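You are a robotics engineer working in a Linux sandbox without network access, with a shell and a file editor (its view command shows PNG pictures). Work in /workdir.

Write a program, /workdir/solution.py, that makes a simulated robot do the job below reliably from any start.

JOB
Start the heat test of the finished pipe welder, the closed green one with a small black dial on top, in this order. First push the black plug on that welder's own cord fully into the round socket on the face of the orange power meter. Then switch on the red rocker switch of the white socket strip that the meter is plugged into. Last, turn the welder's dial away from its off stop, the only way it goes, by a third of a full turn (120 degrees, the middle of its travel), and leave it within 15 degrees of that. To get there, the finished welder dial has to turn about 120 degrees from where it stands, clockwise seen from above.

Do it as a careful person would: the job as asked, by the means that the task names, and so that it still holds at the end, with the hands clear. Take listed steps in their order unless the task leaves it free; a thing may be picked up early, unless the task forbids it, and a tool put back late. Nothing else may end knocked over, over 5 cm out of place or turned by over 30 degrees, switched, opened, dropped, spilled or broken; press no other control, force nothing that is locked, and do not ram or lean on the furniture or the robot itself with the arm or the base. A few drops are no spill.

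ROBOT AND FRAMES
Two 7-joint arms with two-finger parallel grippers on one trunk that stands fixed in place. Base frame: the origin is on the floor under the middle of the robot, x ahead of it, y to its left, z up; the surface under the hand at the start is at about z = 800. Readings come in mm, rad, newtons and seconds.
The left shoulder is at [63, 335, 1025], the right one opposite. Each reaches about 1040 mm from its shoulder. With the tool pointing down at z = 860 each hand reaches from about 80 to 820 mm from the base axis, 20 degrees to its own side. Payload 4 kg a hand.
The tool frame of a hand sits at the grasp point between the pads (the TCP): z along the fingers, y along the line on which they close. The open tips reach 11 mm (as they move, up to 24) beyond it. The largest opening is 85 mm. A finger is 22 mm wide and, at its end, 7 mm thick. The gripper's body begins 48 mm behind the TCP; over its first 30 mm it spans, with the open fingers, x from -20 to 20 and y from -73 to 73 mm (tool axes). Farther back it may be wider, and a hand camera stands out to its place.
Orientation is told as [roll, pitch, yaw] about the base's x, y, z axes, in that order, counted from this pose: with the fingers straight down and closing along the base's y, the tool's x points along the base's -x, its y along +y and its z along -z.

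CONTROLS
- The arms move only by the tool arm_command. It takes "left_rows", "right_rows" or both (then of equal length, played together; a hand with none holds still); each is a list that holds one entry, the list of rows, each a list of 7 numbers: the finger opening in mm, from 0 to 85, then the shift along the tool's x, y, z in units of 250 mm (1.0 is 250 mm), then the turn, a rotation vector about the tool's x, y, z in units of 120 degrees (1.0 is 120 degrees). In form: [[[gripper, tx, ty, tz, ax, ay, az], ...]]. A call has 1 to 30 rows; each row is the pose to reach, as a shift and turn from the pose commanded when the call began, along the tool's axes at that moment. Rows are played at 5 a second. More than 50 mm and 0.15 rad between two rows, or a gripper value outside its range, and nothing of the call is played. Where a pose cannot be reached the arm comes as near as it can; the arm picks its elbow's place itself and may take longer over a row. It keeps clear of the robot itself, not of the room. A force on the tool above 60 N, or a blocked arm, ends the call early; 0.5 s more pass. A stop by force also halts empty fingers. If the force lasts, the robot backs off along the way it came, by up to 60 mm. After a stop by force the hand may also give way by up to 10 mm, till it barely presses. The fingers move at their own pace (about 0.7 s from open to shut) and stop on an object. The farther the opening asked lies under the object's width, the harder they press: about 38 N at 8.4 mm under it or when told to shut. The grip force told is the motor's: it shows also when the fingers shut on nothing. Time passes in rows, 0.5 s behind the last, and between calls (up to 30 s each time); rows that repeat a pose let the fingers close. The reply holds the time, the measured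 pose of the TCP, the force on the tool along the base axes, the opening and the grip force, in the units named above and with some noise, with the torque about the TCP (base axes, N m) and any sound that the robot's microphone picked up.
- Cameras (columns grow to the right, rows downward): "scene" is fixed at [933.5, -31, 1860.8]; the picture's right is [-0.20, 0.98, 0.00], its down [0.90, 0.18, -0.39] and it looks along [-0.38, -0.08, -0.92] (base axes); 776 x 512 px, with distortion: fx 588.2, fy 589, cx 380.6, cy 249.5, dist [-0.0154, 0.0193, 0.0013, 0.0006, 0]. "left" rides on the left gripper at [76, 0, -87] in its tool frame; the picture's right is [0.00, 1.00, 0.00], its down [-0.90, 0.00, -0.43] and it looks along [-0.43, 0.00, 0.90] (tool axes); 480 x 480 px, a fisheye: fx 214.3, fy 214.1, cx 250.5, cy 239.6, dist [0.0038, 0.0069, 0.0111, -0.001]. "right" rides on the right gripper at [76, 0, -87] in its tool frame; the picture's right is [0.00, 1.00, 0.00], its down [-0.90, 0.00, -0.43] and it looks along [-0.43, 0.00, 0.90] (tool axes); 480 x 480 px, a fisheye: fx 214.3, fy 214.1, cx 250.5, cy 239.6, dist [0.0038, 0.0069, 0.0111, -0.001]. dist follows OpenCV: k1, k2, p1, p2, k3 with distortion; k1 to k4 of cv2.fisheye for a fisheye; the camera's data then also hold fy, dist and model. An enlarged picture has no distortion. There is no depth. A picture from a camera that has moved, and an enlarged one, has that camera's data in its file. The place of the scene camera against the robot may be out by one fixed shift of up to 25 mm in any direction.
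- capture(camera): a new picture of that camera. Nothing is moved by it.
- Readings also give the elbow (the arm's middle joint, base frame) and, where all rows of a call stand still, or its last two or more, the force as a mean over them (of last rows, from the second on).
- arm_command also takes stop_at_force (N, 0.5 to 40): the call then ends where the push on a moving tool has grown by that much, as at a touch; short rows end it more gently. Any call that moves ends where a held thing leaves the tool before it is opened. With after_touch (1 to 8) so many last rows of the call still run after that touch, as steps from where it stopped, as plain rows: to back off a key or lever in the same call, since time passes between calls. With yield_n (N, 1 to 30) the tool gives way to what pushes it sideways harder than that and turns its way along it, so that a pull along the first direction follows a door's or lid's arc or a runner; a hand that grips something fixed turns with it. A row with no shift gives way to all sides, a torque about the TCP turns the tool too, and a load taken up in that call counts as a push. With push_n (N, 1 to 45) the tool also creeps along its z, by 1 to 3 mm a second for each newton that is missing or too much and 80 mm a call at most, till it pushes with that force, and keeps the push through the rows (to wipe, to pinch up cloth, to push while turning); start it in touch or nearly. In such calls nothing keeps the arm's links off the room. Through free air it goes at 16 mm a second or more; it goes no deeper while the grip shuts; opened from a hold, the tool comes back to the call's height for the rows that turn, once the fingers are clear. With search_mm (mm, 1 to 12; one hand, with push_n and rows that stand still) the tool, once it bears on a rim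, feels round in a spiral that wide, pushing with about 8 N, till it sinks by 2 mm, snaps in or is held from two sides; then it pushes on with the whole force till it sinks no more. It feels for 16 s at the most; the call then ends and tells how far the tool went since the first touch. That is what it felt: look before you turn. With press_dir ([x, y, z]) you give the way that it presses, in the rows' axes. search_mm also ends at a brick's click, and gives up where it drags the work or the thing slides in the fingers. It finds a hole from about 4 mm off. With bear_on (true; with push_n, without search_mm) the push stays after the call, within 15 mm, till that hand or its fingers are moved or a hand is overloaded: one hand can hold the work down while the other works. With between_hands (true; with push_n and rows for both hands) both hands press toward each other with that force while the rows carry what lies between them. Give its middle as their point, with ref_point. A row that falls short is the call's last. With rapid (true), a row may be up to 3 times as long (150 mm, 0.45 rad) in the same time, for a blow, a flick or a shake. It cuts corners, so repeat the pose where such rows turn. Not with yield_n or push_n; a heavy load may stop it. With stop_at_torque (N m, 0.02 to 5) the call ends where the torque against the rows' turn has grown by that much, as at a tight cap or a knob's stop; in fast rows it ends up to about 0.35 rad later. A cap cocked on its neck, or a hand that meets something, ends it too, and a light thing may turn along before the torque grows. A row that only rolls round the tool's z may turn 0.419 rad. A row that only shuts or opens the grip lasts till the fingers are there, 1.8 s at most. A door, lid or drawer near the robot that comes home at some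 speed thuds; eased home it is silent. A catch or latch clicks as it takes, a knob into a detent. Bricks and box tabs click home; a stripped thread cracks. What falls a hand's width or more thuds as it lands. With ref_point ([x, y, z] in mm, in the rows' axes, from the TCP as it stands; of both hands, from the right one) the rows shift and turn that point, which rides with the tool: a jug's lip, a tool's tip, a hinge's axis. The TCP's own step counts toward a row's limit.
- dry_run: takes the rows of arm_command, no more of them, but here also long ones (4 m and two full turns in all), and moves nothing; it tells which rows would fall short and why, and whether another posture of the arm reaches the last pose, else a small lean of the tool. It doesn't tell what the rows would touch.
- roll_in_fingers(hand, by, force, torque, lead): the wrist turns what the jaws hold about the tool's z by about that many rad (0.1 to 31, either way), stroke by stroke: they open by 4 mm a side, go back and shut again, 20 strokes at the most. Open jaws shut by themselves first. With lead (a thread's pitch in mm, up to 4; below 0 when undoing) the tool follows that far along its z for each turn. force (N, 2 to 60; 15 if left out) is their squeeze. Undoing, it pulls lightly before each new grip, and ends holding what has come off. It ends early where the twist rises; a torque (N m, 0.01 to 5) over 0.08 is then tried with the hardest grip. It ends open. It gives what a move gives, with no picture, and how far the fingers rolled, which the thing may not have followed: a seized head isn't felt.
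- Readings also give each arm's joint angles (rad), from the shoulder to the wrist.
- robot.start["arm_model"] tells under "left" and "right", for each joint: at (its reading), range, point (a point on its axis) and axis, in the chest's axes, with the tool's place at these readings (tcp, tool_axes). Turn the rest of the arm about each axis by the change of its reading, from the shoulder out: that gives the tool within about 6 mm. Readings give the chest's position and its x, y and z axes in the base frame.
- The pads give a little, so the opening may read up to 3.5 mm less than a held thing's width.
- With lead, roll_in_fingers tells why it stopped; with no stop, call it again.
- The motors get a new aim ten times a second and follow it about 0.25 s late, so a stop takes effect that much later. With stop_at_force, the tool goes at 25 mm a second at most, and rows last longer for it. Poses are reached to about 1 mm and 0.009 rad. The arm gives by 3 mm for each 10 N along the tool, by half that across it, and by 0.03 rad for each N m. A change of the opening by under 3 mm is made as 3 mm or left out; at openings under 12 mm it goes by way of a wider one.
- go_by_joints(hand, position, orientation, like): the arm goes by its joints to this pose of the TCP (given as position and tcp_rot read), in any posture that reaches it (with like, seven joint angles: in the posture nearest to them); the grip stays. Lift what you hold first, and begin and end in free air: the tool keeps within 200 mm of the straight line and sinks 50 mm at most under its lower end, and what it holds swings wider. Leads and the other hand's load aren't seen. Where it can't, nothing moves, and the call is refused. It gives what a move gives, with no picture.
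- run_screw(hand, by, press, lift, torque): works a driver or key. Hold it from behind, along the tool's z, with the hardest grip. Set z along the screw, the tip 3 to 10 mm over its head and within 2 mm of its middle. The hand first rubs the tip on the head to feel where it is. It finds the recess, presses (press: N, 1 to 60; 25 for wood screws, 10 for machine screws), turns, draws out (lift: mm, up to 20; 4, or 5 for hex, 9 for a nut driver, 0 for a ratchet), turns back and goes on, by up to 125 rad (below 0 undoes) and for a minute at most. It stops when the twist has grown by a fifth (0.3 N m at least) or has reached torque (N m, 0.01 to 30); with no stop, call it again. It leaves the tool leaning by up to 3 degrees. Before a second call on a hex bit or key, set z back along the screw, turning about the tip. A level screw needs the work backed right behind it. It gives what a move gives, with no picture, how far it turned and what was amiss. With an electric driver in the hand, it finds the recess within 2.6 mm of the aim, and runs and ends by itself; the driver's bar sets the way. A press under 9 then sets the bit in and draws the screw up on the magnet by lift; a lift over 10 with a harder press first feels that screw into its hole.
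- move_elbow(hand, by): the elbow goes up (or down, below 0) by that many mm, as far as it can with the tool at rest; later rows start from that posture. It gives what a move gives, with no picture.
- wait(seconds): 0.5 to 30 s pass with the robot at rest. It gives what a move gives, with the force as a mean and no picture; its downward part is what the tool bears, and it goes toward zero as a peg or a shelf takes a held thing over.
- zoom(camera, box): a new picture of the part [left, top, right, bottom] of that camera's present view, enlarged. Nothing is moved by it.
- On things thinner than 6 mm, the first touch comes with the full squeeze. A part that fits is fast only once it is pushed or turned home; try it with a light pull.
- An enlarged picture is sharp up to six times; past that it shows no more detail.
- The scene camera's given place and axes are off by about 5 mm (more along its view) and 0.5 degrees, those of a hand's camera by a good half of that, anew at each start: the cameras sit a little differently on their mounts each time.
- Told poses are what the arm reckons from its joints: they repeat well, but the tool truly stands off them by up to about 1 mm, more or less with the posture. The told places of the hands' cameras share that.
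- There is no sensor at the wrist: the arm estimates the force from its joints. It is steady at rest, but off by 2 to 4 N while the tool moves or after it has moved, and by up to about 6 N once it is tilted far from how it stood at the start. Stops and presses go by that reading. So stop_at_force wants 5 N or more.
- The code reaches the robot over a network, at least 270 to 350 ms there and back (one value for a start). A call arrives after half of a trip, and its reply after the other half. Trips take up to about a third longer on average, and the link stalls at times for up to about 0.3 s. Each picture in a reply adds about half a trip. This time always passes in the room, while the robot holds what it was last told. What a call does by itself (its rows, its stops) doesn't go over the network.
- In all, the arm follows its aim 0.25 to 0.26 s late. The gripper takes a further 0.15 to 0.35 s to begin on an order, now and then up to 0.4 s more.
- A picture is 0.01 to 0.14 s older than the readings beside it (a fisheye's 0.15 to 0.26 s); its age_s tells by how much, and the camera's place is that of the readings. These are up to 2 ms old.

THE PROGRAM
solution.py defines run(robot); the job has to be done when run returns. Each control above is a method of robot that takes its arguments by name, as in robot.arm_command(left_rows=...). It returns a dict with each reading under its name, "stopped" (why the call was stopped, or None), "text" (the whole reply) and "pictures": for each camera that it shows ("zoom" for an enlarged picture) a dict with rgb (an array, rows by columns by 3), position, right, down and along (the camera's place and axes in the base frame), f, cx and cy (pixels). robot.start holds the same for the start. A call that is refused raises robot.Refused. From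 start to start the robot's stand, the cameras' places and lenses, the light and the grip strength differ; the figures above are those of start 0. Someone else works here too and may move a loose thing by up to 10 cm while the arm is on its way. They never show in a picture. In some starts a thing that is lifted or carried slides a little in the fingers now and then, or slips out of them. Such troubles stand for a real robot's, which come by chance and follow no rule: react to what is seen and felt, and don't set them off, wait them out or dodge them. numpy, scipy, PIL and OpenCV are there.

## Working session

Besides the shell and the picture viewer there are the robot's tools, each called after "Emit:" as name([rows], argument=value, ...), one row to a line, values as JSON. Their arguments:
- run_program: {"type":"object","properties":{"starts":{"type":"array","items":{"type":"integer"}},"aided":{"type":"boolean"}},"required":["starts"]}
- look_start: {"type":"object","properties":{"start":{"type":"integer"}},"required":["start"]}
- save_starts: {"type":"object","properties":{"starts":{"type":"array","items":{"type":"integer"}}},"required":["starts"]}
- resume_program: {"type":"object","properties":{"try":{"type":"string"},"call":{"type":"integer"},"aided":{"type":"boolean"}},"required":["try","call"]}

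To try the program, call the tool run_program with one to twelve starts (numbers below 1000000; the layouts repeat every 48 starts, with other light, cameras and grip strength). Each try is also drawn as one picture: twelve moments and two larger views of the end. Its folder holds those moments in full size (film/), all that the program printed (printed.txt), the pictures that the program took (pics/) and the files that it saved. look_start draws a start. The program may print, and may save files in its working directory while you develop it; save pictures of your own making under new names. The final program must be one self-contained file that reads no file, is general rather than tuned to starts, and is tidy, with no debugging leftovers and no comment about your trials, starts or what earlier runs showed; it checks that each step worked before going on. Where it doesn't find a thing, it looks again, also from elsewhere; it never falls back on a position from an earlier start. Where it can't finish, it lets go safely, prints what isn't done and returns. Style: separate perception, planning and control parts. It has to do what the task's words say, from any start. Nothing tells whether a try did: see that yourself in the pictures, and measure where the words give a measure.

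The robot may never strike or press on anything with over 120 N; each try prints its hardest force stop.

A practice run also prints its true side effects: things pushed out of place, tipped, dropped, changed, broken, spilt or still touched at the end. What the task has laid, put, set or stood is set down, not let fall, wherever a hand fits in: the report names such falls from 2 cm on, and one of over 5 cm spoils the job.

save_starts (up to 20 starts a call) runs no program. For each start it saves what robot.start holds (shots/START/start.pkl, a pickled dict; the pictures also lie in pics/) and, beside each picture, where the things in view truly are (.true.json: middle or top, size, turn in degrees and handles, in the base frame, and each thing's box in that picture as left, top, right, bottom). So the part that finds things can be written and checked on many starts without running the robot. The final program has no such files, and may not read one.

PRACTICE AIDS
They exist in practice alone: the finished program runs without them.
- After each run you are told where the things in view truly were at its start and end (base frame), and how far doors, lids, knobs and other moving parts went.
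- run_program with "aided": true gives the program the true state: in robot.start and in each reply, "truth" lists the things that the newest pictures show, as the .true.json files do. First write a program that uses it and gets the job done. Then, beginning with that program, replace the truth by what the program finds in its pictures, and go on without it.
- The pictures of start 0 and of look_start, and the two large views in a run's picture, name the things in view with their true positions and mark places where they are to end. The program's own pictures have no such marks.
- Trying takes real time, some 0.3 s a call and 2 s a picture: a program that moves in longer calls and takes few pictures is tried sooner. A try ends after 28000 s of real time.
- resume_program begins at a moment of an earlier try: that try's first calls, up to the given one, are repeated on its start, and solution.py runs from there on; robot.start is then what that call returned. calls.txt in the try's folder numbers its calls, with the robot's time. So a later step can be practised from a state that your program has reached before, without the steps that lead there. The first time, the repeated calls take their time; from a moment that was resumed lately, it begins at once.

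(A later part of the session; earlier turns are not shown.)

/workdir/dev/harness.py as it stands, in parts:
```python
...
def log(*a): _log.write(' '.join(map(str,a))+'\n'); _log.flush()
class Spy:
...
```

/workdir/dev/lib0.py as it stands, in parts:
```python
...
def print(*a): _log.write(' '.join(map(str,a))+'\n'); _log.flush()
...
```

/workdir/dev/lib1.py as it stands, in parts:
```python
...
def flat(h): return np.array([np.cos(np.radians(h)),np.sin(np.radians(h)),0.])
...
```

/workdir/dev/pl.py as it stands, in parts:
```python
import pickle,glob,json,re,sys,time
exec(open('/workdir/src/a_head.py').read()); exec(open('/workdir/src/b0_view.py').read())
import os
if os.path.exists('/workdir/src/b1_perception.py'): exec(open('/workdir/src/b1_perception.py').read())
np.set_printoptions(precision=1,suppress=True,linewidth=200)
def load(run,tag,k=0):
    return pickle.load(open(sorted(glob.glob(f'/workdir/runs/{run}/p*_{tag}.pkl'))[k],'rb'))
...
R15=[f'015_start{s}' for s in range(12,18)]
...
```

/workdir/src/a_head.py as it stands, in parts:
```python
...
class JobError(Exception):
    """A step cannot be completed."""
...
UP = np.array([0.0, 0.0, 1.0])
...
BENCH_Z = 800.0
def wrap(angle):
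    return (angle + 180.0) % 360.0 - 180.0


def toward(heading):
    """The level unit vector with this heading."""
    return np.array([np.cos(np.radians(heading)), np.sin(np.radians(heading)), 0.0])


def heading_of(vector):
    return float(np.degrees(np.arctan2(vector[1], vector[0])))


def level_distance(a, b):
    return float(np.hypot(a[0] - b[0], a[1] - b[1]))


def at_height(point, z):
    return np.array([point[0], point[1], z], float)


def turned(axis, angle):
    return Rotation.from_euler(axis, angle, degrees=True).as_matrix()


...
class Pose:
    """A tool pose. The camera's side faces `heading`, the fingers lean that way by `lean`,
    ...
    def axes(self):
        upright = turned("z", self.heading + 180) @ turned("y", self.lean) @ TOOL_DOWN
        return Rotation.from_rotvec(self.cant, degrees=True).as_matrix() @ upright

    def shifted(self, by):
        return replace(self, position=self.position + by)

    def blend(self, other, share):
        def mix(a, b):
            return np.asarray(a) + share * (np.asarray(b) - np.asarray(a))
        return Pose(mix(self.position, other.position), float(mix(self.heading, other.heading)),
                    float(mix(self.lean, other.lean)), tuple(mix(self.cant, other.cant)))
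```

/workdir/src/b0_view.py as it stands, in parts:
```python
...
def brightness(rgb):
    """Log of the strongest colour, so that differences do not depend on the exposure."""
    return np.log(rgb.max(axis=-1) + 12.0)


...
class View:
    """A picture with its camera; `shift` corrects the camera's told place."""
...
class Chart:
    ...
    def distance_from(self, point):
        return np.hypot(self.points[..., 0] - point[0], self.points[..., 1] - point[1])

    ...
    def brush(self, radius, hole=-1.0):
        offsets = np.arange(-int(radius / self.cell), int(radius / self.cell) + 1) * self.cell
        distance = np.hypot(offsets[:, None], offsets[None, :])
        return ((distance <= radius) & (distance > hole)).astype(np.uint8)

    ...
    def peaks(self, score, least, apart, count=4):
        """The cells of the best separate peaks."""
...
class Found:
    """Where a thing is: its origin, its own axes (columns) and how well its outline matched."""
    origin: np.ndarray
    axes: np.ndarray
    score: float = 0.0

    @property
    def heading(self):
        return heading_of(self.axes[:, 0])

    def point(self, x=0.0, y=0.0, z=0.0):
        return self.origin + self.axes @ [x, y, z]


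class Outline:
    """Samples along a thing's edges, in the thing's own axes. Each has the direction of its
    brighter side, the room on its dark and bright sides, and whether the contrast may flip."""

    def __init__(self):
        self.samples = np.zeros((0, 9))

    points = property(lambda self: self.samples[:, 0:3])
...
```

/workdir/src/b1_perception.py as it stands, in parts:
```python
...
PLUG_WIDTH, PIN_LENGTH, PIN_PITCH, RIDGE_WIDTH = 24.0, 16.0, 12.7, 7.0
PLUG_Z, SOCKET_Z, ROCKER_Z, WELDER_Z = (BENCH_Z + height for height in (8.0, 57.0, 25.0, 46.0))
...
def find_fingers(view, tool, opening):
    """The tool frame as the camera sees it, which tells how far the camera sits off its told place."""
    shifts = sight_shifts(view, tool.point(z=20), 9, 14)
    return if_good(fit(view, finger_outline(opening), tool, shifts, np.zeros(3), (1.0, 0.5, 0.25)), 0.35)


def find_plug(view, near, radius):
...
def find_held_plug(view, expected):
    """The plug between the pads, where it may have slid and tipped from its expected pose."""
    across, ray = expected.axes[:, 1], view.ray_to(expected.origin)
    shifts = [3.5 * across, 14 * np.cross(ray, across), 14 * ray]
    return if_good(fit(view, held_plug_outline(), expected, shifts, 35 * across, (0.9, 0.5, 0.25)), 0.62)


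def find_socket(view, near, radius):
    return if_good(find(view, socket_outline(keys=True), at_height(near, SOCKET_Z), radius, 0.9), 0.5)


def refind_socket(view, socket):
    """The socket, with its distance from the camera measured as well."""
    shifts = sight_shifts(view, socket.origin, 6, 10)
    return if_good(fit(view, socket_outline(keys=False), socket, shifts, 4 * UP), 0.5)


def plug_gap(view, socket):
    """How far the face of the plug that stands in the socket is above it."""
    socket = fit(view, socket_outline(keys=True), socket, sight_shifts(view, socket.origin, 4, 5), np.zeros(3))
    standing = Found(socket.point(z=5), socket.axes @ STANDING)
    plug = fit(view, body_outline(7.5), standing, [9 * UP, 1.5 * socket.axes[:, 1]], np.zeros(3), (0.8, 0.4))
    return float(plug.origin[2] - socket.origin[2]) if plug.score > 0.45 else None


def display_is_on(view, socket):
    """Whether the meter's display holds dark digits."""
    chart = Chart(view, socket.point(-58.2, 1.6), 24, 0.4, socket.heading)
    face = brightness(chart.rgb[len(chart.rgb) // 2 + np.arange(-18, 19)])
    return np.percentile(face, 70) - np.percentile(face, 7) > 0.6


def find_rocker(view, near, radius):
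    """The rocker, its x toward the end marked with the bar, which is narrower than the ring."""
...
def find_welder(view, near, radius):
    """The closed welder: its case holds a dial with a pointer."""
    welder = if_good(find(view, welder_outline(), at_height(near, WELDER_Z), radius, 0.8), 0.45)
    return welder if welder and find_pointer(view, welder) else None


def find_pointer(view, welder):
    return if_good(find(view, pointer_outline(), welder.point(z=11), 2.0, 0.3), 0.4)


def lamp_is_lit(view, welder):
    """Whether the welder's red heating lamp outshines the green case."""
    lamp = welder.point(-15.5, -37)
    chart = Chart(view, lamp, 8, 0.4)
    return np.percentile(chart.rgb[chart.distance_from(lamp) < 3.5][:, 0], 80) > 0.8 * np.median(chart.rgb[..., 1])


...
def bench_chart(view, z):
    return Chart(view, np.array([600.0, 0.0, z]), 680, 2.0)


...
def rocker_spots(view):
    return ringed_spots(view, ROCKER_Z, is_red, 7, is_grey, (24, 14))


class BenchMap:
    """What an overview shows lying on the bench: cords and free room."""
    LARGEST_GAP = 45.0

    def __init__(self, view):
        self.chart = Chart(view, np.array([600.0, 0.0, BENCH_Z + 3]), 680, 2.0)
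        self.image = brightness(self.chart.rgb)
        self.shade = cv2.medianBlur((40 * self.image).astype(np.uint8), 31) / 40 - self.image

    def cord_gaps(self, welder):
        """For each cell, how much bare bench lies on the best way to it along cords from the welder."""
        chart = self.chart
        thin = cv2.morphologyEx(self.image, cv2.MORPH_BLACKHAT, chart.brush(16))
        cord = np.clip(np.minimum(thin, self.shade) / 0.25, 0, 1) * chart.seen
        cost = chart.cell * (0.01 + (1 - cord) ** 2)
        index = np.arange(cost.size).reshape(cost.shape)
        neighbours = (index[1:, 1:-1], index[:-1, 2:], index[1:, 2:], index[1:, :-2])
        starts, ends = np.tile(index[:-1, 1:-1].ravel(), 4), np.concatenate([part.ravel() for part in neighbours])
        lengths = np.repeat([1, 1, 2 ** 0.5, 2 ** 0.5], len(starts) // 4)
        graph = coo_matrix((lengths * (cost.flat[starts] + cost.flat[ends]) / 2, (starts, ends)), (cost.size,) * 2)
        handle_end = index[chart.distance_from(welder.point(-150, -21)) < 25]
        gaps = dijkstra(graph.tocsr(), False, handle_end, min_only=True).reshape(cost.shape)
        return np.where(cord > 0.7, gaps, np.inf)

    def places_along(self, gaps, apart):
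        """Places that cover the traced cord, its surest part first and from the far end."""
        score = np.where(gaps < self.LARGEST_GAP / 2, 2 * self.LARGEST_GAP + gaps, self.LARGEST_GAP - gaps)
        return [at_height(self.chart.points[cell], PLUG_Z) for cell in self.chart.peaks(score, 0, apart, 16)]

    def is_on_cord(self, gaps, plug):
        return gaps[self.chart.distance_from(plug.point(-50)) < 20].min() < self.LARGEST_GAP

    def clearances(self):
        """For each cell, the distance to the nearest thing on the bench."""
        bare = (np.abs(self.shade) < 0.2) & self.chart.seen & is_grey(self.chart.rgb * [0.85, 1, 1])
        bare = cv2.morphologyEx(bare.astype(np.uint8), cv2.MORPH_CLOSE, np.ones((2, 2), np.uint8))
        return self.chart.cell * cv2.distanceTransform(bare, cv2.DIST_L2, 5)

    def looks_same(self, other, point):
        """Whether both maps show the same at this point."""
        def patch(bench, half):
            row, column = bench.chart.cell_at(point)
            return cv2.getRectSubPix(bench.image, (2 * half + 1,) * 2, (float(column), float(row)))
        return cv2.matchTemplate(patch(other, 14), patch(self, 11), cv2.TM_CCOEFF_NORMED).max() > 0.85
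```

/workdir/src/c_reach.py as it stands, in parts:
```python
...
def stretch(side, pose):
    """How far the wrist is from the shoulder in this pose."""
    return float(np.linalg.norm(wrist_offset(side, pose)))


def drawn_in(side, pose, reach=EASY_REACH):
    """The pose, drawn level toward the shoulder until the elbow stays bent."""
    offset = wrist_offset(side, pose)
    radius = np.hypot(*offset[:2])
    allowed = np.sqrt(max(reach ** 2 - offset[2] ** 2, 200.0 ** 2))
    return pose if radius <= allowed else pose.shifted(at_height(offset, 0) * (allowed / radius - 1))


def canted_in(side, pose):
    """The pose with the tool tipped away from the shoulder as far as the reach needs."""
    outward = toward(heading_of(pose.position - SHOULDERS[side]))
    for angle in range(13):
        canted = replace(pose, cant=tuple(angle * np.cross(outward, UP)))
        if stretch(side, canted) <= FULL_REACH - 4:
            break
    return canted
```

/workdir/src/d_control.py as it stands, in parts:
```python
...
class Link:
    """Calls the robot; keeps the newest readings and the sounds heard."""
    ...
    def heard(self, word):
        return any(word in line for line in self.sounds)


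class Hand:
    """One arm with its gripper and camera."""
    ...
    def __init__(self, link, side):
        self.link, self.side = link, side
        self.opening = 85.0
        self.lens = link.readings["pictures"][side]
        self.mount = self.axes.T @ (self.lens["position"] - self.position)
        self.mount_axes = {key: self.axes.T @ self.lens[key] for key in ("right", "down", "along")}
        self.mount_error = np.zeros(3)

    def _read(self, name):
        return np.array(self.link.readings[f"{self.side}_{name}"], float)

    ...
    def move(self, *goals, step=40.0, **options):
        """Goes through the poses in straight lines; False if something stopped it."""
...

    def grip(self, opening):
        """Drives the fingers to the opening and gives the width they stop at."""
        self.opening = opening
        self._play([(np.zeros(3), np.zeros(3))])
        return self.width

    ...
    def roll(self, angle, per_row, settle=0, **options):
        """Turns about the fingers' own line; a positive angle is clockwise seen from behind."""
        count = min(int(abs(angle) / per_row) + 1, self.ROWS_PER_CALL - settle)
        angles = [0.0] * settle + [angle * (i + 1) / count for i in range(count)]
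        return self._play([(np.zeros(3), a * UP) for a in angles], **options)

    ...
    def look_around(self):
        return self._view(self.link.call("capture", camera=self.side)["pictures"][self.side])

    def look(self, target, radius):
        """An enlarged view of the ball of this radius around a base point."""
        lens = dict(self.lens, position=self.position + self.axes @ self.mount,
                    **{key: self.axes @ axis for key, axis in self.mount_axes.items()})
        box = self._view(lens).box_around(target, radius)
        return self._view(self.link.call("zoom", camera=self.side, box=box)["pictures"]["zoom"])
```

View /workdir/dev/a.png

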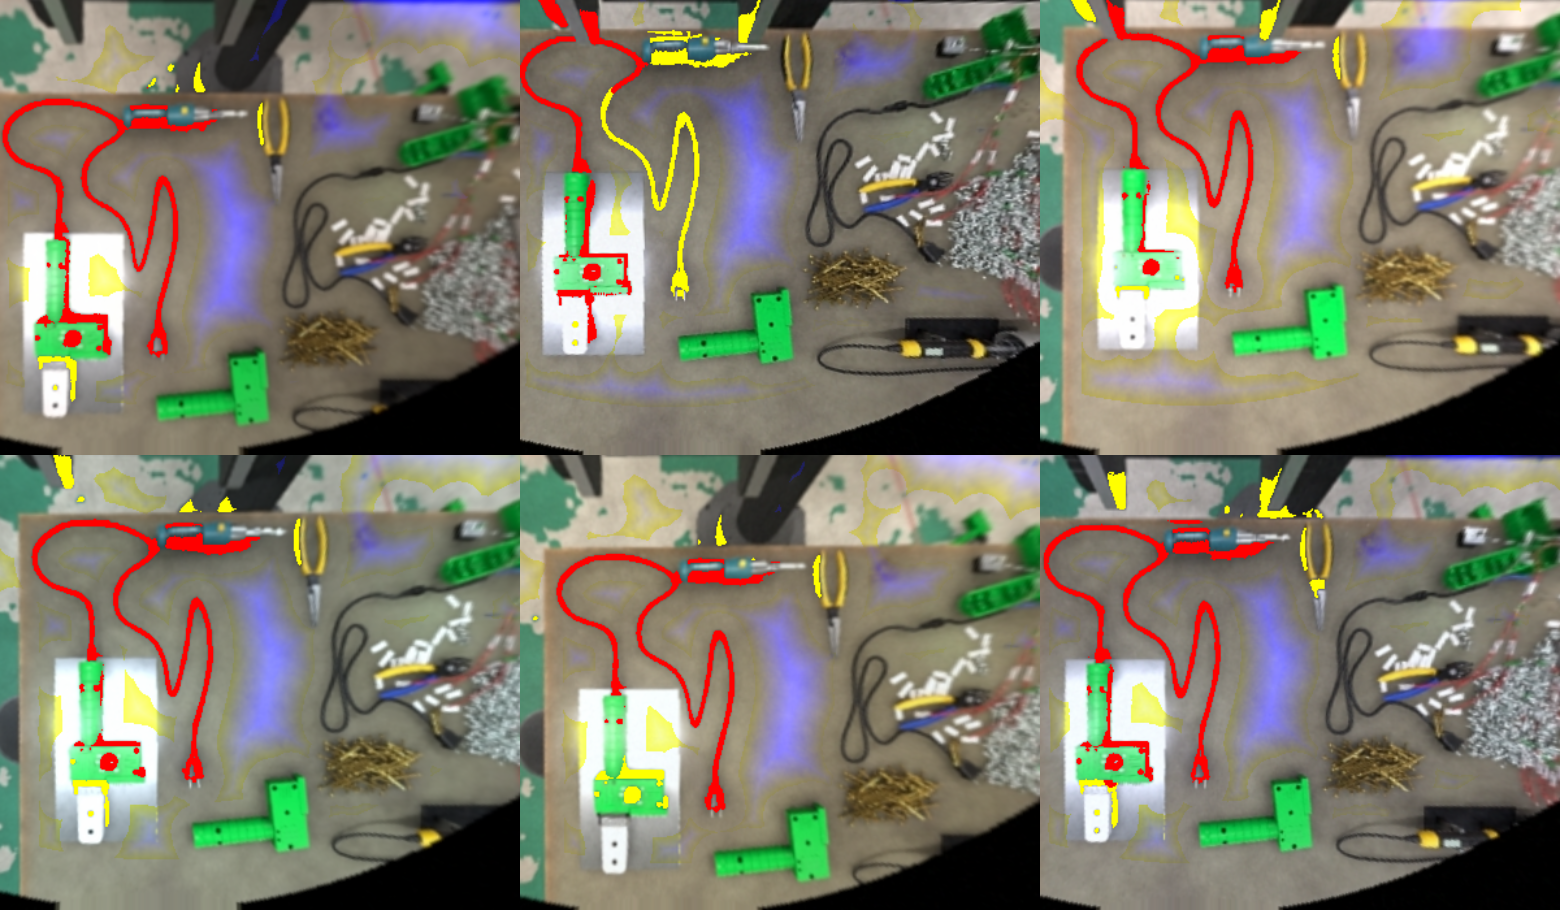

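```bash
cd /workdir; python - <<'E'
s=open('src/b1_perception.py').read()
i=s.index('class BenchMap'); j=s.index('    def clearances')
s=s[:i]+'''class BenchMap:
    """What an overview shows lying on the bench: cords and free room."""

    def __init__(self, view):
        self.chart = bench_chart(view, BENCH_Z + 3)
        self.image = brightness(self.chart.rgb)
        self.shade = cv2.medianBlur((40 * self.image).astype(np.uint8), 31) / 40 - self.image

    def _cheapest_ways(self, cost, sources):
        index = np.arange(cost.size).reshape(cost.shape)
        neighbours = (index[1:, 1:-1], index[:-1, 2:], index[1:, 2:], index[1:, :-2])
        starts, ends = np.tile(index[:-1, 1:-1].ravel(), 4), np.concatenate([part.ravel() for part in neighbours])
        lengths = self.chart.cell * np.repeat([1, 1, 2 ** 0.5, 2 ** 0.5], len(starts) // 4)
        graph = coo_matrix((lengths * (cost.flat[starts] + cost.flat[ends]) / 2, (starts, ends)), (cost.size,) * 2)
        return dijkstra(graph.tocsr(), False, index[sources], min_only=True).reshape(cost.shape)

    def trace_cord(self, welder, largest_gap=45.0):
        """For each cell on the cord that leaves the welder's handle, its length up to there; elsewhere -1."""
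        thin = cv2.morphologyEx(self.image, cv2.MORPH_BLACKHAT, self.chart.brush(16))
        cord = np.clip(np.minimum(thin, self.shade) / 0.25, 0, 1) * self.chart.seen
        handle_end = self.chart.distance_from(welder.point(-150, -21)) < 25
        gaps, with_length = (self._cheapest_ways((1 - cord) ** 2 + toll, handle_end) for toll in (0.001, 0.011))
        return np.where((cord > 0.7) & (gaps < largest_gap), (with_length - gaps) / 0.01, -1.0)

    def places_along(self, trace, apart):
        """Places that cover the traced cord, from its far end."""
        return [at_height(self.chart.points[cell], PLUG_Z) for cell in self.chart.peaks(trace, 0, apart, 14)]

    def is_on_cord(self, trace, plug):
        return trace[self.chart.distance_from(plug.point(-45)) < 25].max(initial=-1) > 0

'''+s[j:]
open('src/b1_perception.py','w').write(s)
E
cat > src/c_plan.py <<'E'


# ======================================================================================
# Planning: reach
# ======================================================================================

SHOULDERS = {"left": np.array([60.0, 330.0, 1025.0]), "right": np.array([60.0, -330.0, 1025.0])}
WRIST_LENGTH = 310.0
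EASY_REACH, FULL_REACH = 705.0, 724.0
CLEAR_Z = 1000.0


def wrist_offset(side, pose):
    return pose.position - WRIST_LENGTH * pose.axes[:, 2] - SHOULDERS[side]


def stretch(side, pose):
    """How far the wrist is from the shoulder in this pose."""
    return float(np.linalg.norm(wrist_offset(side, pose)))


def drawn_in(side, pose, reach=EASY_REACH):
    """The pose, drawn level toward the shoulder until the elbow stays bent."""
    offset = wrist_offset(side, pose)
    radius = np.hypot(*offset[:2])
    allowed = np.sqrt(max(reach ** 2 - offset[2] ** 2, 200.0 ** 2))
    return pose if radius <= allowed else pose.shifted(at_height(offset, 0) * (allowed / radius - 1))


def canted_in(side, pose):
    """The pose with the tool tipped away from the shoulder as far as the reach needs."""
    outward = toward(heading_of(pose.position - SHOULDERS[side]))
    for angle in range(13):
        canted = replace(pose, cant=tuple(angle * np.cross(outward, UP)))
        if stretch(side, canted) <= FULL_REACH - 4:
            break
    return canted


def unwound(side, pose):
    """The pose with its heading taken within the range of the wrist's roll."""
    bearing = heading_of(wrist_offset(side, pose))
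    return replace(pose, heading=bearing + float(np.clip(wrap(pose.heading - bearing), -168, 168)))


def raised(side, pose):
    return drawn_in(side, pose.shifted(max(CLEAR_Z - pose.position[2], 0) * UP))


def placing(pose, tool_point):
    """The pose moved so that this point of the tool is where the TCP was."""
    return pose.shifted(-pose.axes @ tool_point)


def on_side(side, x, y, z, lean=0.0):
    return Pose(np.array([x, y * np.sign(SHOULDERS[side][1]), z], float), 0.0, lean)


def rest_pose(side):
    return on_side(side, 450, 520, 1080)


def vantages(side):
    return [on_side(side, 530, 320, 1160), on_side(side, 600, 80, 1120, 12), on_side(side, 480, 480, 1120, 18)]


def top_view(side, point, height):
    """A pose from which the hand's camera looks nearly straight down on the point."""
    return drawn_in(side, Pose(point + [-30, 0, height], 0.0, 22.0))


# ======================================================================================
# Planning: the plug
# ======================================================================================
# The socket faces up and the plug lies flat. So the left hand, which alone reaches the
# socket, takes the plug leaning far forward and tips it upright on the way. That grip
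# needs reach and free bench, so the plug is first laid ready with a steep grip.

READY_LEAN, STEEP_LEANS, STEEPEST_BACK_LEAN = 63.0, (12.0, 25.0, 40.0), -46.0
LAYING_HEADING, READY_HEADING = 5.0, 18.0


def grasp_pose(side, plug, lean):
    """The flatter the hand, the farther back it grips, to keep the fingertips behind the plug's face."""
    grasp = Pose(plug.point(-12 - 10 * lean / READY_LEAN, 0, 6.7), plug.heading, lean)
    return unwound(side, placing(grasp, 14 * UP))


def lying(point, heading):
    return Found(at_height(point, PLUG_Z), turned("z", heading))


def ready_place(bench, plug):
    """The free place near the plug from which the left hand can take it."""
    chart, clearance = bench.chart, bench.clearances()
    rows, columns = np.nonzero((clearance > 30) & (chart.distance_from(plug.origin) < 300))
    best, best_score = None, -np.inf
    for row, column in zip(rows, columns):
        if row % 4 or column % 4:
            continue
        place = lying(chart.points[row, column] + 15 * toward(LAYING_HEADING), LAYING_HEADING)
        if stretch("left", grasp_pose("left", lying(place.origin, READY_HEADING), READY_LEAN)) > EASY_REACH:
            continue
        room = min(clearance[row, column], clearance[row - int(50 / chart.cell), column - int(10 / chart.cell)], 55)
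        score = room - 0.1 * level_distance(place.origin, plug.origin)
        if room > 25 and score > best_score:
            best, best_score = place, score
    return best


def lies_ready(plug, place):
    return (level_distance(plug.origin, place.origin) < 40 and abs(wrap(plug.heading - place.heading)) < 35
            and stretch("left", grasp_pose("left", plug, READY_LEAN)) < FULL_REACH - 4)


def steep_grip(plug, place):
    """The hand and lean that reach both the plug and the place."""
    for lean in STEEP_LEANS:
        need, side = min((max(stretch(side, grasp_pose(side, end, lean)) for end in (plug, place)), side)
                         for side in SHOULDERS)
        if need < FULL_REACH - 4:
            return side, lean
    raise JobError("the plug lies out of reach")


def level_lean(held):
    """The hand's lean at which the held plug (given in the tool's frame) is level."""
    return float(np.degrees(np.arctan2(held.axes[2, 0], held.axes[0, 0])))


def laying_pose(side, held, place):
    pose = Pose(place.point(z=0.5), place.heading, min(level_lean(held), READY_LEAN))
    return unwound(side, placing(pose, held.origin))


def pins_pose(held, socket, height, ahead=0.0):
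    """The left hand's pose with the pins pointing down, their tips at this height over the slots."""
    pose = Pose(socket.point(-ahead, 0, height), socket.heading + 180, max(level_lean(held) - 90, STEEPEST_BACK_LEAN))
    return unwound("left", placing(pose, held.point(PIN_LENGTH)))


def carry_path(start, end):
    """An arc bowed up and away from the robot, so that the cord unfolds forward instead of
    sweeping across the things beside it; the hand turns late, when the cord is in the air."""
    path = []
    for share in np.linspace(0, 1, 7):
        position = start.blend(end, share).position + np.sin(np.pi * share) * np.array([175.0, 0.0, 95.0])
        path.append(drawn_in("left", replace(start.blend(end, share ** 3), position=position)))
    return path


# ======================================================================================
# Planning: the rocker and the dial
# ======================================================================================

DIAL_GOAL, DIAL_TOLERANCE = 0.0, 15.0


def press_pose(rocker):
    """A corner of the left hand's shut fingertips on the rocker's raised end."""
    pose = Pose(rocker.point(9.5, 0, 5), (rocker.heading + 170) % 180 - 170 - 90 + 180 * ((rocker.heading + 170) % 180 < 90), -12.0)
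    return placing(pose, np.array([11.0, 0.0, 24.0]))


def dial_error(welder, pointer):
    """How far the dial still has to turn clockwise. In the middle of its travel it points at the heating plate."""
    return wrap(pointer.heading - welder.heading - DIAL_GOAL)


def dial_pose(welder, pointer):
    """The right hand's fingertips on either side of the dial's ridge, with room left to roll clockwise."""
    pose = Pose(welder.point(z=5.5), (pointer.heading + 35) % 180 - 35)
    return placing(canted_in("right", pose), 24 * UP)


E
python - <<'E'
s=open('/workdir/src/c_plan.py').read()
s=s.replace("Pose(rocker.point(9.5, 0, 5), (rocker.heading + 170) % 180 - 170 - 90 + 180 * ((rocker.heading + 170) % 180 < 90), -12.0)","Pose(rocker.point(9.5, 0, 5), (rocker.heading + 30) % 180 - 120, -12.0)")
open('/workdir/src/c_plan.py','w').write(s)
s=open('/workdir/src/b0_view.py').read()
s=s.replace('''        return self.origin + self.axes @ [x, y, z]
''','''        return self.origin + self.axes @ [x, y, z]

    def within(self, frame):
        """This pose as seen from another frame."""
        return Found(frame.axes.T @ (self.origin - frame.origin), frame.axes.T @ self.axes)

    def carried_by(self, frame):
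        """This pose, given within the frame, as seen from the base."""
        return Found(frame.point(*self.origin), frame.axes @ self.axes)
''')
open('/workdir/src/b0_view.py','w').write(s)
s=open('/workdir/src/d_control.py').read()
s=s.replace('''        self.mount_error = np.zeros(3)
''','''        self.mount_error, self.mount_score = np.zeros(3), 0.0
''')
s=s.replace('''    @property
    def force(self):
        return self._read("force")
''','''    @property
    def frame(self):
        return Found(self.position, self.axes)
''')
s=s.replace('''    def grip(self, opening):''','''    def go(self, *goals, **options):
        if not self.move(*goals, **options):
            raise JobError(f"the {self.side} arm was stopped on its way")

    def travel(self, goal):
        """Goes to a pose by way of a height that is clear of everything on the bench."""
        here, goal = self.pose, drawn_in(self.side, goal)
        if np.linalg.norm(goal.position - here.position) > 3 or not np.allclose(goal.axes, here.axes, atol=0.03):
            self.go(raised(self.side, here), raised(self.side, goal), goal)

    def grip(self, opening):''')
s=s.rstrip()+'''

    def calibrate(self):
        """Corrects the camera's told place by where it sees the hand's own fingers."""
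        view = View(self.look(self.frame.point(z=15), 42).picture)
        fingers = find_fingers(view, self.frame, self.width)
        if fingers and fingers.score > self.mount_score:
            self.mount_error, self.mount_score = self.frame.within(fingers).origin, fingers.score
'''
open('/workdir/src/d_control.py','w').write(s)
E
rm src/c_reach.py
cat > src/e_job.py <<'E'


# ======================================================================================
# The job
# ======================================================================================

class HeatTest:
    """The three steps, each checked before the next begins."""

    def __init__(self, robot):
        self.link = Link(robot)
        self.hands = {side: Hand(self.link, side) for side in SHOULDERS}
        self.socket = self.rocker = self.welder = None
        self.first_maps = []
        self.plug_home = self.place = None
        self.holder = self.held = None

    # ---------------------------------------------------------------- looking for things

    def use(self, side):
        """Gives this hand the bench to itself."""
        for other in self.hands.values():
            if other.side != side:
                other.travel(rest_pose(other.side))
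        return self.hands[side]

    def search(self, name, sides, finder):
        """Looks from one vantage after another until the finder gives the thing."""
        for number, side in product(range(len(vantages("left"))), sides):
            hand = self.use(side)
            hand.travel(vantages(side)[number])
            found = finder(hand, hand.look_around())
            if found:
                return found
        raise JobError(f"the {name} is nowhere to be seen")

    def search_spots(self, name, sides, spots, finder, size):
        def at_spots(hand, overview):
            if self.plug_home is None:
                self.first_maps.append(BenchMap(overview))
            return next(filter(None, (finder(hand.look(spot, size), spot, 25) for spot in spots(overview))), None)
        return self.search(name, sides, at_spots)

    def search_socket(self):
        self.socket = self.search_spots("meter's socket", ("left", "right"), socket_spots, find_socket, 85)

    def search_rocker(self):
        def near_meter(view):
            return [spot for spot in rocker_spots(view) if level_distance(spot, self.socket.origin) < 250]
        self.rocker = self.search_spots("strip's rocker", ("left", "right"), near_meter, find_rocker, 55)

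    def search_welder(self):
        self.welder = self.search_spots("finished welder", ("right", "left"), dial_spots, find_welder, 90)

    def search_plug(self):
        self.search_welder()
        return self.search("welder's plug", ("right", "left"), self.plug_on_cord)

    def plug_on_cord(self, hand, overview):
        """Follows the welder's cord to its plug."""
        bench = BenchMap(overview)
        trace = bench.trace_cord(self.welder)
        for point in bench.places_along(trace, 70):
            plug = find_plug(hand.look(point, 115), point, 75)
            if plug and bench.is_on_cord(trace, plug) and not self.is_other_plug(bench, plug):
                if self.plug_home is None:
                    self.plug_home, self.place = plug, ready_place(bench, plug)
                return plug
        return None

    def is_other_plug(self, bench, plug):
        """Whether this plug lay here already when the welder's own lay elsewhere."""
        return (self.plug_home is not None and level_distance(plug.origin, self.plug_home.origin) > 40
                and any(bench.looks_same(first, plug.point(-12)) for first in self.first_maps))

    # ---------------------------------------------------------------- handling the plug

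    def holds_plug(self):
        if self.holder and abs(self.holder.width - PLUG_WIDTH) > 3:
            self.holder = self.held = None
        return self.holder is not None

    def look_over(self, hand, plug, lean):
        """Brings the open hand over the plug and finds it anew."""
        hand.opening = 50
        hand.travel(grasp_pose(hand.side, plug, lean).shifted(130 * UP - 40 * plug.axes[:, 0]))
        hand.calibrate()
        return find_plug(hand.look(plug.origin, 110), plug.origin, 60)

    def grasp(self, hand, plug, lean):
        hand.go(grasp_pose(hand.side, plug, lean).shifted(35 * UP))
        plug = find_plug(hand.look(plug.point(-12), 48), plug.origin, 12)
        if not plug:
            return False
        grasp = grasp_pose(hand.side, plug, lean)
        hand.move(grasp.shifted(20 * UP), grasp, step=12, stop_at_force=10)
        hand.grip(0)
        held = plug.within(hand.frame)
        self.holder, self.held = hand, Found(held.origin * [1, 0, 1], plug.within(Found(grasp.position, grasp.axes)).axes)
        if not self.holds_plug():
            hand.grip(50)
        return self.holds_plug()

    def carry(self, *path):
        """Moves the hand with the plug; False if it has lost it."""
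        arrived = self.holder.move(*path, step=20)
        if not arrived and self.holds_plug():
            arrived = self.holder.move(path[-1], step=20)
        return self.holds_plug() and arrived

    def lay_down(self):
        """Lays the held plug on its ready place and tells how it lies there, if that can be seen."""
        hand, here = self.holder, self.holder.pose
        down = laying_pose(hand.side, self.held, self.place)
        if level_distance(here.position, down.position) < 250:
            path = [drawn_in(hand.side, here.shifted(35 * UP)), down.shifted(35 * UP)]
        else:
            path = carry_path(down.shifted(60 * UP), here.shifted(60 * UP), hand.side)[::-1]
        if not self.carry(*path):
            return None
        hand.move(down, step=10, stop_at_force=8)
        hand.grip(45)
        self.holder = self.held = None
        hand.go(drawn_in(hand.side, hand.pose.shifted(100 * UP)))
        return find_plug(hand.look(self.place.origin, 90), self.place.origin, 50)

    def take_plug(self, plug):
        """Ends with the plug in the left hand, gripped for plugging in."""
        for _ in range(10):
            plug = plug or self.search_plug()
            if self.place is None:
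                raise JobError("there is no free place to change the grip on the plug")
            ready = lies_ready(plug, self.place)
            side, lean = ("left", READY_LEAN) if ready else steep_grip(plug, self.place)
            hand, expected = self.use(side), plug
            plug = self.look_over(hand, expected, lean)
            if not plug or level_distance(plug.origin, expected.origin) > 20:
                continue
            if not self.grasp(hand, plug, lean):
                plug = None
            elif ready:
                return
            else:
                plug = self.lay_down()
        raise JobError("the plug could not be picked up")

    # ---------------------------------------------------------------- plugging in

    def bring_plug(self):
        """Carries the plug over the socket and finds that anew."""
        hand = self.holder
        if not self.carry(*carry_path(hand.pose.shifted(60 * UP), pins_pose(self.held, self.socket, 70, -25), "left"),
                          pins_pose(self.held, self.socket, 45)):
            return False
        socket = find_socket(hand.look(self.socket.point(z=10), 65), self.socket.origin, 30)
        self.socket = socket or self.socket
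        return socket is not None

    def sight_pins(self, height, ahead):
        """Holds the pins over the socket and measures both in one picture."""
        hand = self.holder
        hand.move(pins_pose(self.held, self.socket, height, ahead), step=15, stop_at_force=12)
        if not self.holds_plug():
            return False
        view = hand.look(self.socket.point(z=0.4 * height + 5), 36)
        socket, plug = refind_socket(view, self.socket), find_held_plug(view, self.held.carried_by(hand.frame))
        if socket and plug:
            self.socket, self.held = socket, plug.within(hand.frame)
        return bool(socket and plug)

    def pin_tips(self):
        """Where the tips of the held plug's pins are in the socket's frame."""
        return Found(self.held.carried_by(self.holder.frame).point(PIN_LENGTH), np.eye(3)).within(self.socket).origin

    def line_up(self):
        """Brings the pins just over the slots; False if the plug has tipped too far in the fingers."""
        if not any(self.holds_plug() and self.sight_pins(15, ahead) for ahead in (5, 13, -3)):
            return False
        for _ in range(4):
            if level_lean(self.held) - 90 < STEEPEST_BACK_LEAN - 14 or not self.sight_pins(5, 0):
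                return False
            if np.hypot(*self.pin_tips()[:2]) < 1.5:
                break
        self.holder.move(pins_pose(self.held, self.socket, 3), step=15, stop_at_force=12)
        return True

    def push_in(self):
        """Feels for the slots gently, and pushes hard only once the pins are in them."""
        hand = self.holder
        self.link.sounds.clear()
        hand.push(-UP, 14, search_mm=3)
        tips = self.pin_tips()
        if tips[2] > -2.5 or np.hypot(*tips[:2]) > 6:
            hand.move(hand.pose.shifted(15 * UP), step=10)
            return False
        for _ in range(2):
            if not self.link.heard("snap"):
                hand.push(-UP, 45, rows=15)
        return self.link.heard("snap") or self.pin_tips()[2] < 2 - PIN_LENGTH

    def release_plug(self):
        """Lets go and tells whether the plug stands fully home; if it stands proud, pushes it again."""
        hand = self.holder
        self.holder = self.held = None
        for last in (False, False, True):
            grip = hand.pose
            hand.grip(45)
            hand.go(grip.shifted(-70 * grip.axes[:, 2]), step=20)
            gap = plug_gap(hand.look(self.socket.point(z=8), 45), self.socket)
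            if gap is None:
                return False
            if gap < 1.5 or (gap < 3 and self.link.heard("snap")):
                return True
            if last:
                raise JobError("the plug does not go fully into the socket")
            hand.move(grip.shifted(gap / 2 * UP), step=12, stop_at_force=10)
            hand.grip(0)
            hand.push(-UP, 45, rows=20)

    def plug_in(self):
        self.search_socket()
        self.search_rocker()
        plug = None
        for _ in range(4):
            self.take_plug(plug)
            inserted = self.bring_plug() and any(self.holds_plug() and self.line_up() and self.push_in() for _ in range(3))
            if inserted and self.release_plug():
                return
            plug = self.lay_down() if self.holds_plug() else None
            self.search_socket()
        raise JobError("the plug did not go into the socket")

    # ---------------------------------------------------------------- switching on

    def meter_is_on(self, hand):
        for height in (200, 140):
            hand.travel(top_view(hand.side, self.socket.point(-40), height))
            view = hand.look(self.socket.point(-20), 85)
            socket = find_socket(view, self.socket.origin, 20)
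            if socket:
                return display_is_on(view, socket)
        return self.link.heard("click")

    def switch_on(self):
        hand = self.use("left")
        hand.opening = 0
        for force in (15, 28, 42, 42):
            hand.travel(top_view("left", self.rocker.origin, 180))
            rocker = find_rocker(hand.look(self.rocker.origin, 50), self.rocker.origin, 22)
            if not rocker:
                self.search_rocker()
                continue
            self.link.sounds.clear()
            press = press_pose(rocker)
            hand.travel(press.shifted(40 * UP))
            hand.move(press.shifted(4 * UP), step=15, stop_at_force=10)
            hand.push(-UP, force, rows=5)
            hand.go(press.shifted(40 * UP))
            if self.meter_is_on(hand):
                return
        raise JobError("the meter's display stays blank")

    # ---------------------------------------------------------------- turning the dial

    def read_dial(self, hand):
        """Looks down on the welder; gives the picture and the dial's pointer."""
        for _ in range(3):
            hand.travel(top_view(hand.side, self.welder.origin, 100))
            view = hand.look(self.welder.origin, 80)
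            welder = find_welder(view, self.welder.origin, 25)
            if welder:
                self.welder = welder
                return view, find_pointer(view, welder)
            self.search_welder()
            self.use(hand.side)
        raise JobError("the dial cannot be read")

    def twist(self, hand, pointer, angle, push):
        """Takes the dial by its ridge and turns it, pressing down so that the welder stays put."""
        grip = dial_pose(self.welder, pointer)
        if stretch(hand.side, grip) > FULL_REACH + 6:
            raise JobError("the dial is out of reach")
        above = [drawn_in(hand.side, grip.shifted(height * UP), FULL_REACH + 3) for height in (70, 25)]
        hand.go(*above)
        hand.move(grip, step=10, stop_at_force=8)
        if hand.position[2] < grip.position[2] + 3.5 and abs(hand.grip(0) - RIDGE_WIDTH) < 4:
            hand.roll(angle, 8, settle=4, push_n=push)
        hand.grip(30)
        hand.go(drawn_in(hand.side, hand.pose.shifted(30 * UP), FULL_REACH + 3))

    def set_dial(self):
        hand = self.use("right")
        hand.opening = 30
        for push in (17, 22, 28, 28, None):
            view, pointer = self.read_dial(hand)
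            error = dial_error(self.welder, pointer)
            if abs(error) < DIAL_TOLERANCE / 2 or push is None:
                break
            self.twist(hand, pointer, error, push)
        if abs(error) > DIAL_TOLERANCE:
            raise JobError(f"the dial stands {abs(error):.0f} degrees off the middle of its travel")
        if not lamp_is_lit(view, self.welder):
            print("The dial is set, but the welder's heating lamp is dark.")

    # ---------------------------------------------------------------- ending

    def clear_hands(self):
        """Lays down what is held, opens the fingers and takes both hands away."""
        steps = [self.lay_down] if self.holds_plug() else []
        for hand in self.hands.values():
            steps += [lambda hand=hand: hand.grip(max(hand.opening, 45)), lambda hand=hand: hand.travel(rest_pose(hand.side))]
        for step in steps:
            try:
                step()
            except (JobError, self.link.robot.Refused) as error:
                print(f"While clearing the hands: {error}")


def run(robot):
    test = HeatTest(robot)
    steps = [("push the plug into the meter", test.plug_in), ("switch the strip on", test.switch_on),
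             ("turn the dial", test.set_dial)]
    try:
        while steps:
            steps[0][1]()
            print(f"Done: {steps.pop(0)[0]}.")
    except (JobError, robot.Refused) as error:
        print(f"Stopped: {error}. Not done: {', '.join(name for name, _ in steps)}.")
    test.clear_hands()
E
sed -i 's/^def carry_path(start, end):/def carry_path(start, end, side):/; s/path.append(drawn_in("left", replace/path.append(drawn_in(side, replace/' src/c_plan.py
cat > dev/trace.py <<'E'


def _wrap_log(name):
    f=globals()[name]
    def g(*a,**k):
        r=f(*a,**k)
        if isinstance(r,Found): log('  ',name,np.round(r.origin,1),f'h {r.heading:.1f} score {r.score:.2f}', f'tilt {np.degrees(np.arccos(-r.axes[2,0])):.1f}' if name=='find_held_plug' else '')
        else: log('  ',name,r)
        return r
    globals()[name]=g
for _n in('find_fingers','find_plug','find_held_plug','find_socket','refind_socket','plug_gap','display_is_on','find_rocker','find_welder','find_pointer','lamp_is_lit','ready_place','steep_grip','lies_ready','dial_error'): _wrap_log(_n)
def _wrap_m(name):
    f=getattr(HeatTest,name)
    def g(self,*a,**k):
        if name!='pin_tips': log('>>',name)
        r=f(self,*a,**k)
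        if isinstance(r,(bool,np.bool_,np.ndarray)): log('<<',name,np.round(r,1) if isinstance(r,np.ndarray) else r)
        return r
    setattr(HeatTest,name,g)
for _n in('search_plug','look_over','grasp','lay_down','bring_plug','line_up','push_in','pin_tips','release_plug','switch_on','set_dial','twist','clear_hands','is_other_plug'): _wrap_m(_n)
_run=run
def run(robot): _run(Spy(robot))
E
cat > build.sh <<'E'
#!/bin/sh
# build.sh        -> final program;  build.sh dev [extra.py] -> with logging
cd /workdir
cat src/a_head.py src/b0_view.py src/b1_perception.py src/c_plan.py src/d_control.py src/e_job.py > solution.py
if [ "$1" = dev ]; then shift; cat dev/harness.py dev/trace.py "$@" >> solution.py; fi
python -m pyflakes solution.py 2>/dev/null; python -m py_compile solution.py
E
chmod +x build.sh; ./build.sh dev; cat >> dev/pl.py <<'E'
exec(open('/workdir/src/c_plan.py').read())
E
python - <<'E'
exec(open('/workdir/dev/pl.py').read())
for r in R15:
    z=load(r,'right_survey'); v=View(z); T=z['truth']; t0=time.time(); m=BenchMap(v); w=Found(np.array(T['finished welder dial']['centre']),np.eye(3)); g=m.trace_cord(w)
    p=np.array(T['finished welder plug']['centre']); pl=m.places_along(g,70); plug=lying(p+[12,0,0],0); t1=time.time(); q=ready_place(m,plug)
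    print(r,[int(level_distance(q,p)) for q in pl][:6],m.is_on_cord(g,plug),p,q.origin,q.origin-plug.origin,steep_grip(plug,q),f'{t1-t0:.1f} {time.time()-t1:.1f}')
print(press_pose(lying([0,0,0],17)).heading)
E
```

```text
015_start12 [18, 53, 121, 192, 257, 343] True [ 787. -315.  808.] [ 702.9 -182.7  808. ] [-96.1 132.3   0. ] ('right', 12.0) 0.8 0.2
015_start13 [27, 43, 112, 183, 663, 255] True [ 687. -315.  808.] [ 638.9 -214.7  808. ] [-60.1 100.3   0. ] ('right', 12.0) 0.6 0.2
015_start14 [21, 49, 118, 189, 257, 643] True [ 687. -265.  808.] [ 662.9 -174.7  808. ] [-36.1  90.3   0. ] ('right', 12.0) 0.6 0.3
015_start15 [25, 45, 114, 185, 259, 323] True [ 737. -265.  808.] [ 718.9 -174.7  808. ] [-30.1  90.3   0. ] ('right', 12.0) 0.7 0.2
015_start16 [21, 49, 118, 189, 257, 350] True [ 787. -265.  808.] [ 742.9 -158.7  808. ] [-56.1 106.3   0. ] ('right', 12.0) 0.6 0.2
015_start17 [27, 43, 112, 183, 253, 389] True [ 737. -315.  808.] [ 686.9 -190.7  808. ] [-62.1 124.3   0. ] ('right', 12.0) 0.6 0.2
-73.0<string>:209: RuntimeWarning: invalid value encountered in subtract
```

```bash
cd /workdir; sed -i 's/return dijkstra(graph.tocsr(), False, index\[sources\], min_only=True).reshape(cost.shape)/return np.minimum(dijkstra(graph.tocsr(), False, index[sources], min_only=True), 1e6).reshape(cost.shape)/' src/b1_perception.py; ./build.sh dev
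```

```text
(no output)
```

Emit:
run_program(starts=[12,13], aided=true)

```text
start 12: the program ran to its end; ended at 231 s after 137 calls; force stops 0; side effects: none; picture: runs/019_start12/film.png
truly, at the start (base frame, mm): finished welder plug middle [787.0, -315.0, 808.0], turned -2.0 degrees; power meter middle [605.0, 304.0, 832.0], turned -67.0 degrees; socket strip switch middle [725.0, 296.0, 826.0], turned to -11.0 degrees (shut -11.0, open 11.0); finished welder dial middle [766.0, -437.0, 853.0], turned to 0.0 degrees (shut 0.0, open 240.0); short lead sleeve middle [469.0, 205.0, 829.0], turned -22.0 degrees; thermostat capillary middle [450.0, 159.0, 824.0]; brown core sleeve middle [440.0, 165.0, 823.0], turned 152.0 degrees; short red lamp lead middle [464.0, 197.0, 826.0]; cord brown core middle [461.0, 157.0, 823.0]; long red lamp lead middle [502.0, 166.0, 825.0]; splice sleeve middle [518.0, 163.0, 827.0], turned -23.0 degrees; rubber band middle [441.0, 245.0, 822.0]; half-built pipe welder middle [439.0, 172.0, 820.0], turned -73.0 degrees; cord blue core middle [509.0, 147.0, 823.0]; bubble wrap middle [438.0, 272.0, 820.0], its own corners [[442.0, 319.0, 817.0], [462.0, 245.0, 827.0], [480.0, 233.0, 826.0], [450.0, 315.0, 809.0]], 44% lying open; thermostat middle [435.0, 93.0, 815.0], turned 87.0 degrees
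truly, at the end (base frame, mm): finished welder plug middle [694.0, -182.0, 808.0], turned 21.0 degrees; power meter middle [605.0, 304.0, 832.0], turned -67.0 degrees; socket strip switch middle [725.0, 296.0, 826.0], turned to -11.0 degrees (shut -11.0, open 11.0); finished welder dial middle [766.0, -437.0, 853.0], turned to 0.0 degrees (shut 0.0, open 240.0); rubber band middle [436.0, 471.0, 814.0]; wrapped heating plate middle [445.0, 454.0, 811.0], turned 118.0 degrees; bubble wrap middle [444.0, 447.0, 813.0], its own corners [[448.0, 401.0, 819.0], [412.0, 469.0, 822.0], [405.0, 464.0, 808.0], [442.0, 401.0, 808.0]], 39% lying open; flat heat sink middle [500.0, 486.0, 808.0], turned 45.0 degrees; bare heating plate middle [465.0, 600.0, 809.0], turned -4.0 degrees; flat heat sink middle [530.0, 531.0, 808.0], turned 45.0 degrees; smoothing paddle middle [516.0, 424.0, 820.0], turned 44.0 degrees; flat heat sink middle [580.0, 434.0, 830.0], turned 5.0 degrees; flat heat sink middle [518.0, 408.0, 808.0], turned 36.0 degrees; bare heating plate middle [465.0, 652.0, 809.0], turned 3.0 degrees; flat heat sink middle [565.0, 443.0, 808.0], turned 2.0 degrees; flat heat sink middle [588.0, 512.0, 808.0], turned 52.0 degrees
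truly, parts that move: socket strip switch turns from -11 (shut) to 11 (open) degrees: -11 at the start, -11 to -11 on the way, -11 at the end; finished welder dial turns from 0 (shut) to 240 (open) degrees: 0 at the start, 0 to 0 on the way, 0 at the end; meter mode key slides from 0 (shut) to 2 (open) mm: -0 at the start, -0 to -0 on the way, -0 at the end; meter hold key slides from 0 (shut) to 2 (open) mm: -0 at the start, -0 to -0 on the way, -0 at the end; meter light key slides from 0 (shut) to 2 (open) mm: -0 at the start, -0 to -0 on the way, -0 at the end; meter reset key slides from 0 (shut) to 2 (open) mm: -0 at the start, -0 to -0 on the way, -0 at the end
Stopped: the plug could not be picked up. Not done: push the plug into the meter, switch the strip on, turn the dial.

start 13: the program ran to its end; ended at 214 s after 103 calls; force stops 0; side effects: none; picture: runs/019_start13/film.png
truly, at the start (base frame, mm): finished welder plug middle [687.0, -315.0, 808.0], turned -2.0 degrees; power meter middle [505.0, 304.0, 832.0], turned -67.0 degrees; socket strip switch middle [625.0, 296.0, 826.0], turned to -11.0 degrees (shut -11.0, open 11.0); finished welder dial middle [666.0, -437.0, 853.0], turned to 0.0 degrees (shut 0.0, open 240.0); splice sleeve middle [418.0, 163.0, 827.0], turned -23.0 degrees; long red lamp lead middle [402.0, 166.0, 825.0]; short lead sleeve middle [369.0, 205.0, 829.0], turned -22.0 degrees; meter mode key middle [474.0, 312.0, 858.0], slid to -0.0 (shut 0.0, open 2.0); cord blue core middle [409.0, 147.0, 823.0]; short red lamp lead middle [364.0, 197.0, 826.0]; meter hold key middle [490.0, 319.0, 858.0], slid to -0.0 (shut 0.0, open 2.0); cord brown core middle [361.0, 157.0, 823.0]; thermostat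 capillary middle [350.0, 159.0, 824.0]; brown core sleeve middle [340.0, 165.0, 823.0], turned 152.0 degrees; meter light key middle [506.0, 326.0, 858.0], slid to -0.0 (shut 0.0, open 2.0); rubber band middle [341.0, 245.0, 822.0]
truly, at the end (base frame, mm): 
truly, parts that move: socket strip switch turns from -11 (shut) to 11 (open) degrees: -11 at the start, -11 to 11 on the way, 11 at the end; finished welder dial turns from 0 (shut) to 240 (open) degrees: 0 at the start, 0 to 0 on the way, 0 at the end; meter mode key slides from 0 (shut) to 2 (open) mm: -0 at the start, -0 to -0 on the way, -0 at the end; meter hold key slides from 0 (shut) to 2 (open) mm: -0 at the start, -0 to -0 on the way, -0 at the end; meter light key slides from 0 (shut) to 2 (open) mm: -0 at the start, -0 to -0 on the way, -0 at the end; meter reset key slides from 0 (shut) to 2 (open) mm: -0 at the start, -0 to -0 on the way, -0 at the end
Done: push the plug into the meter.
Done: switch the strip on.
Done: turn the dial.
```

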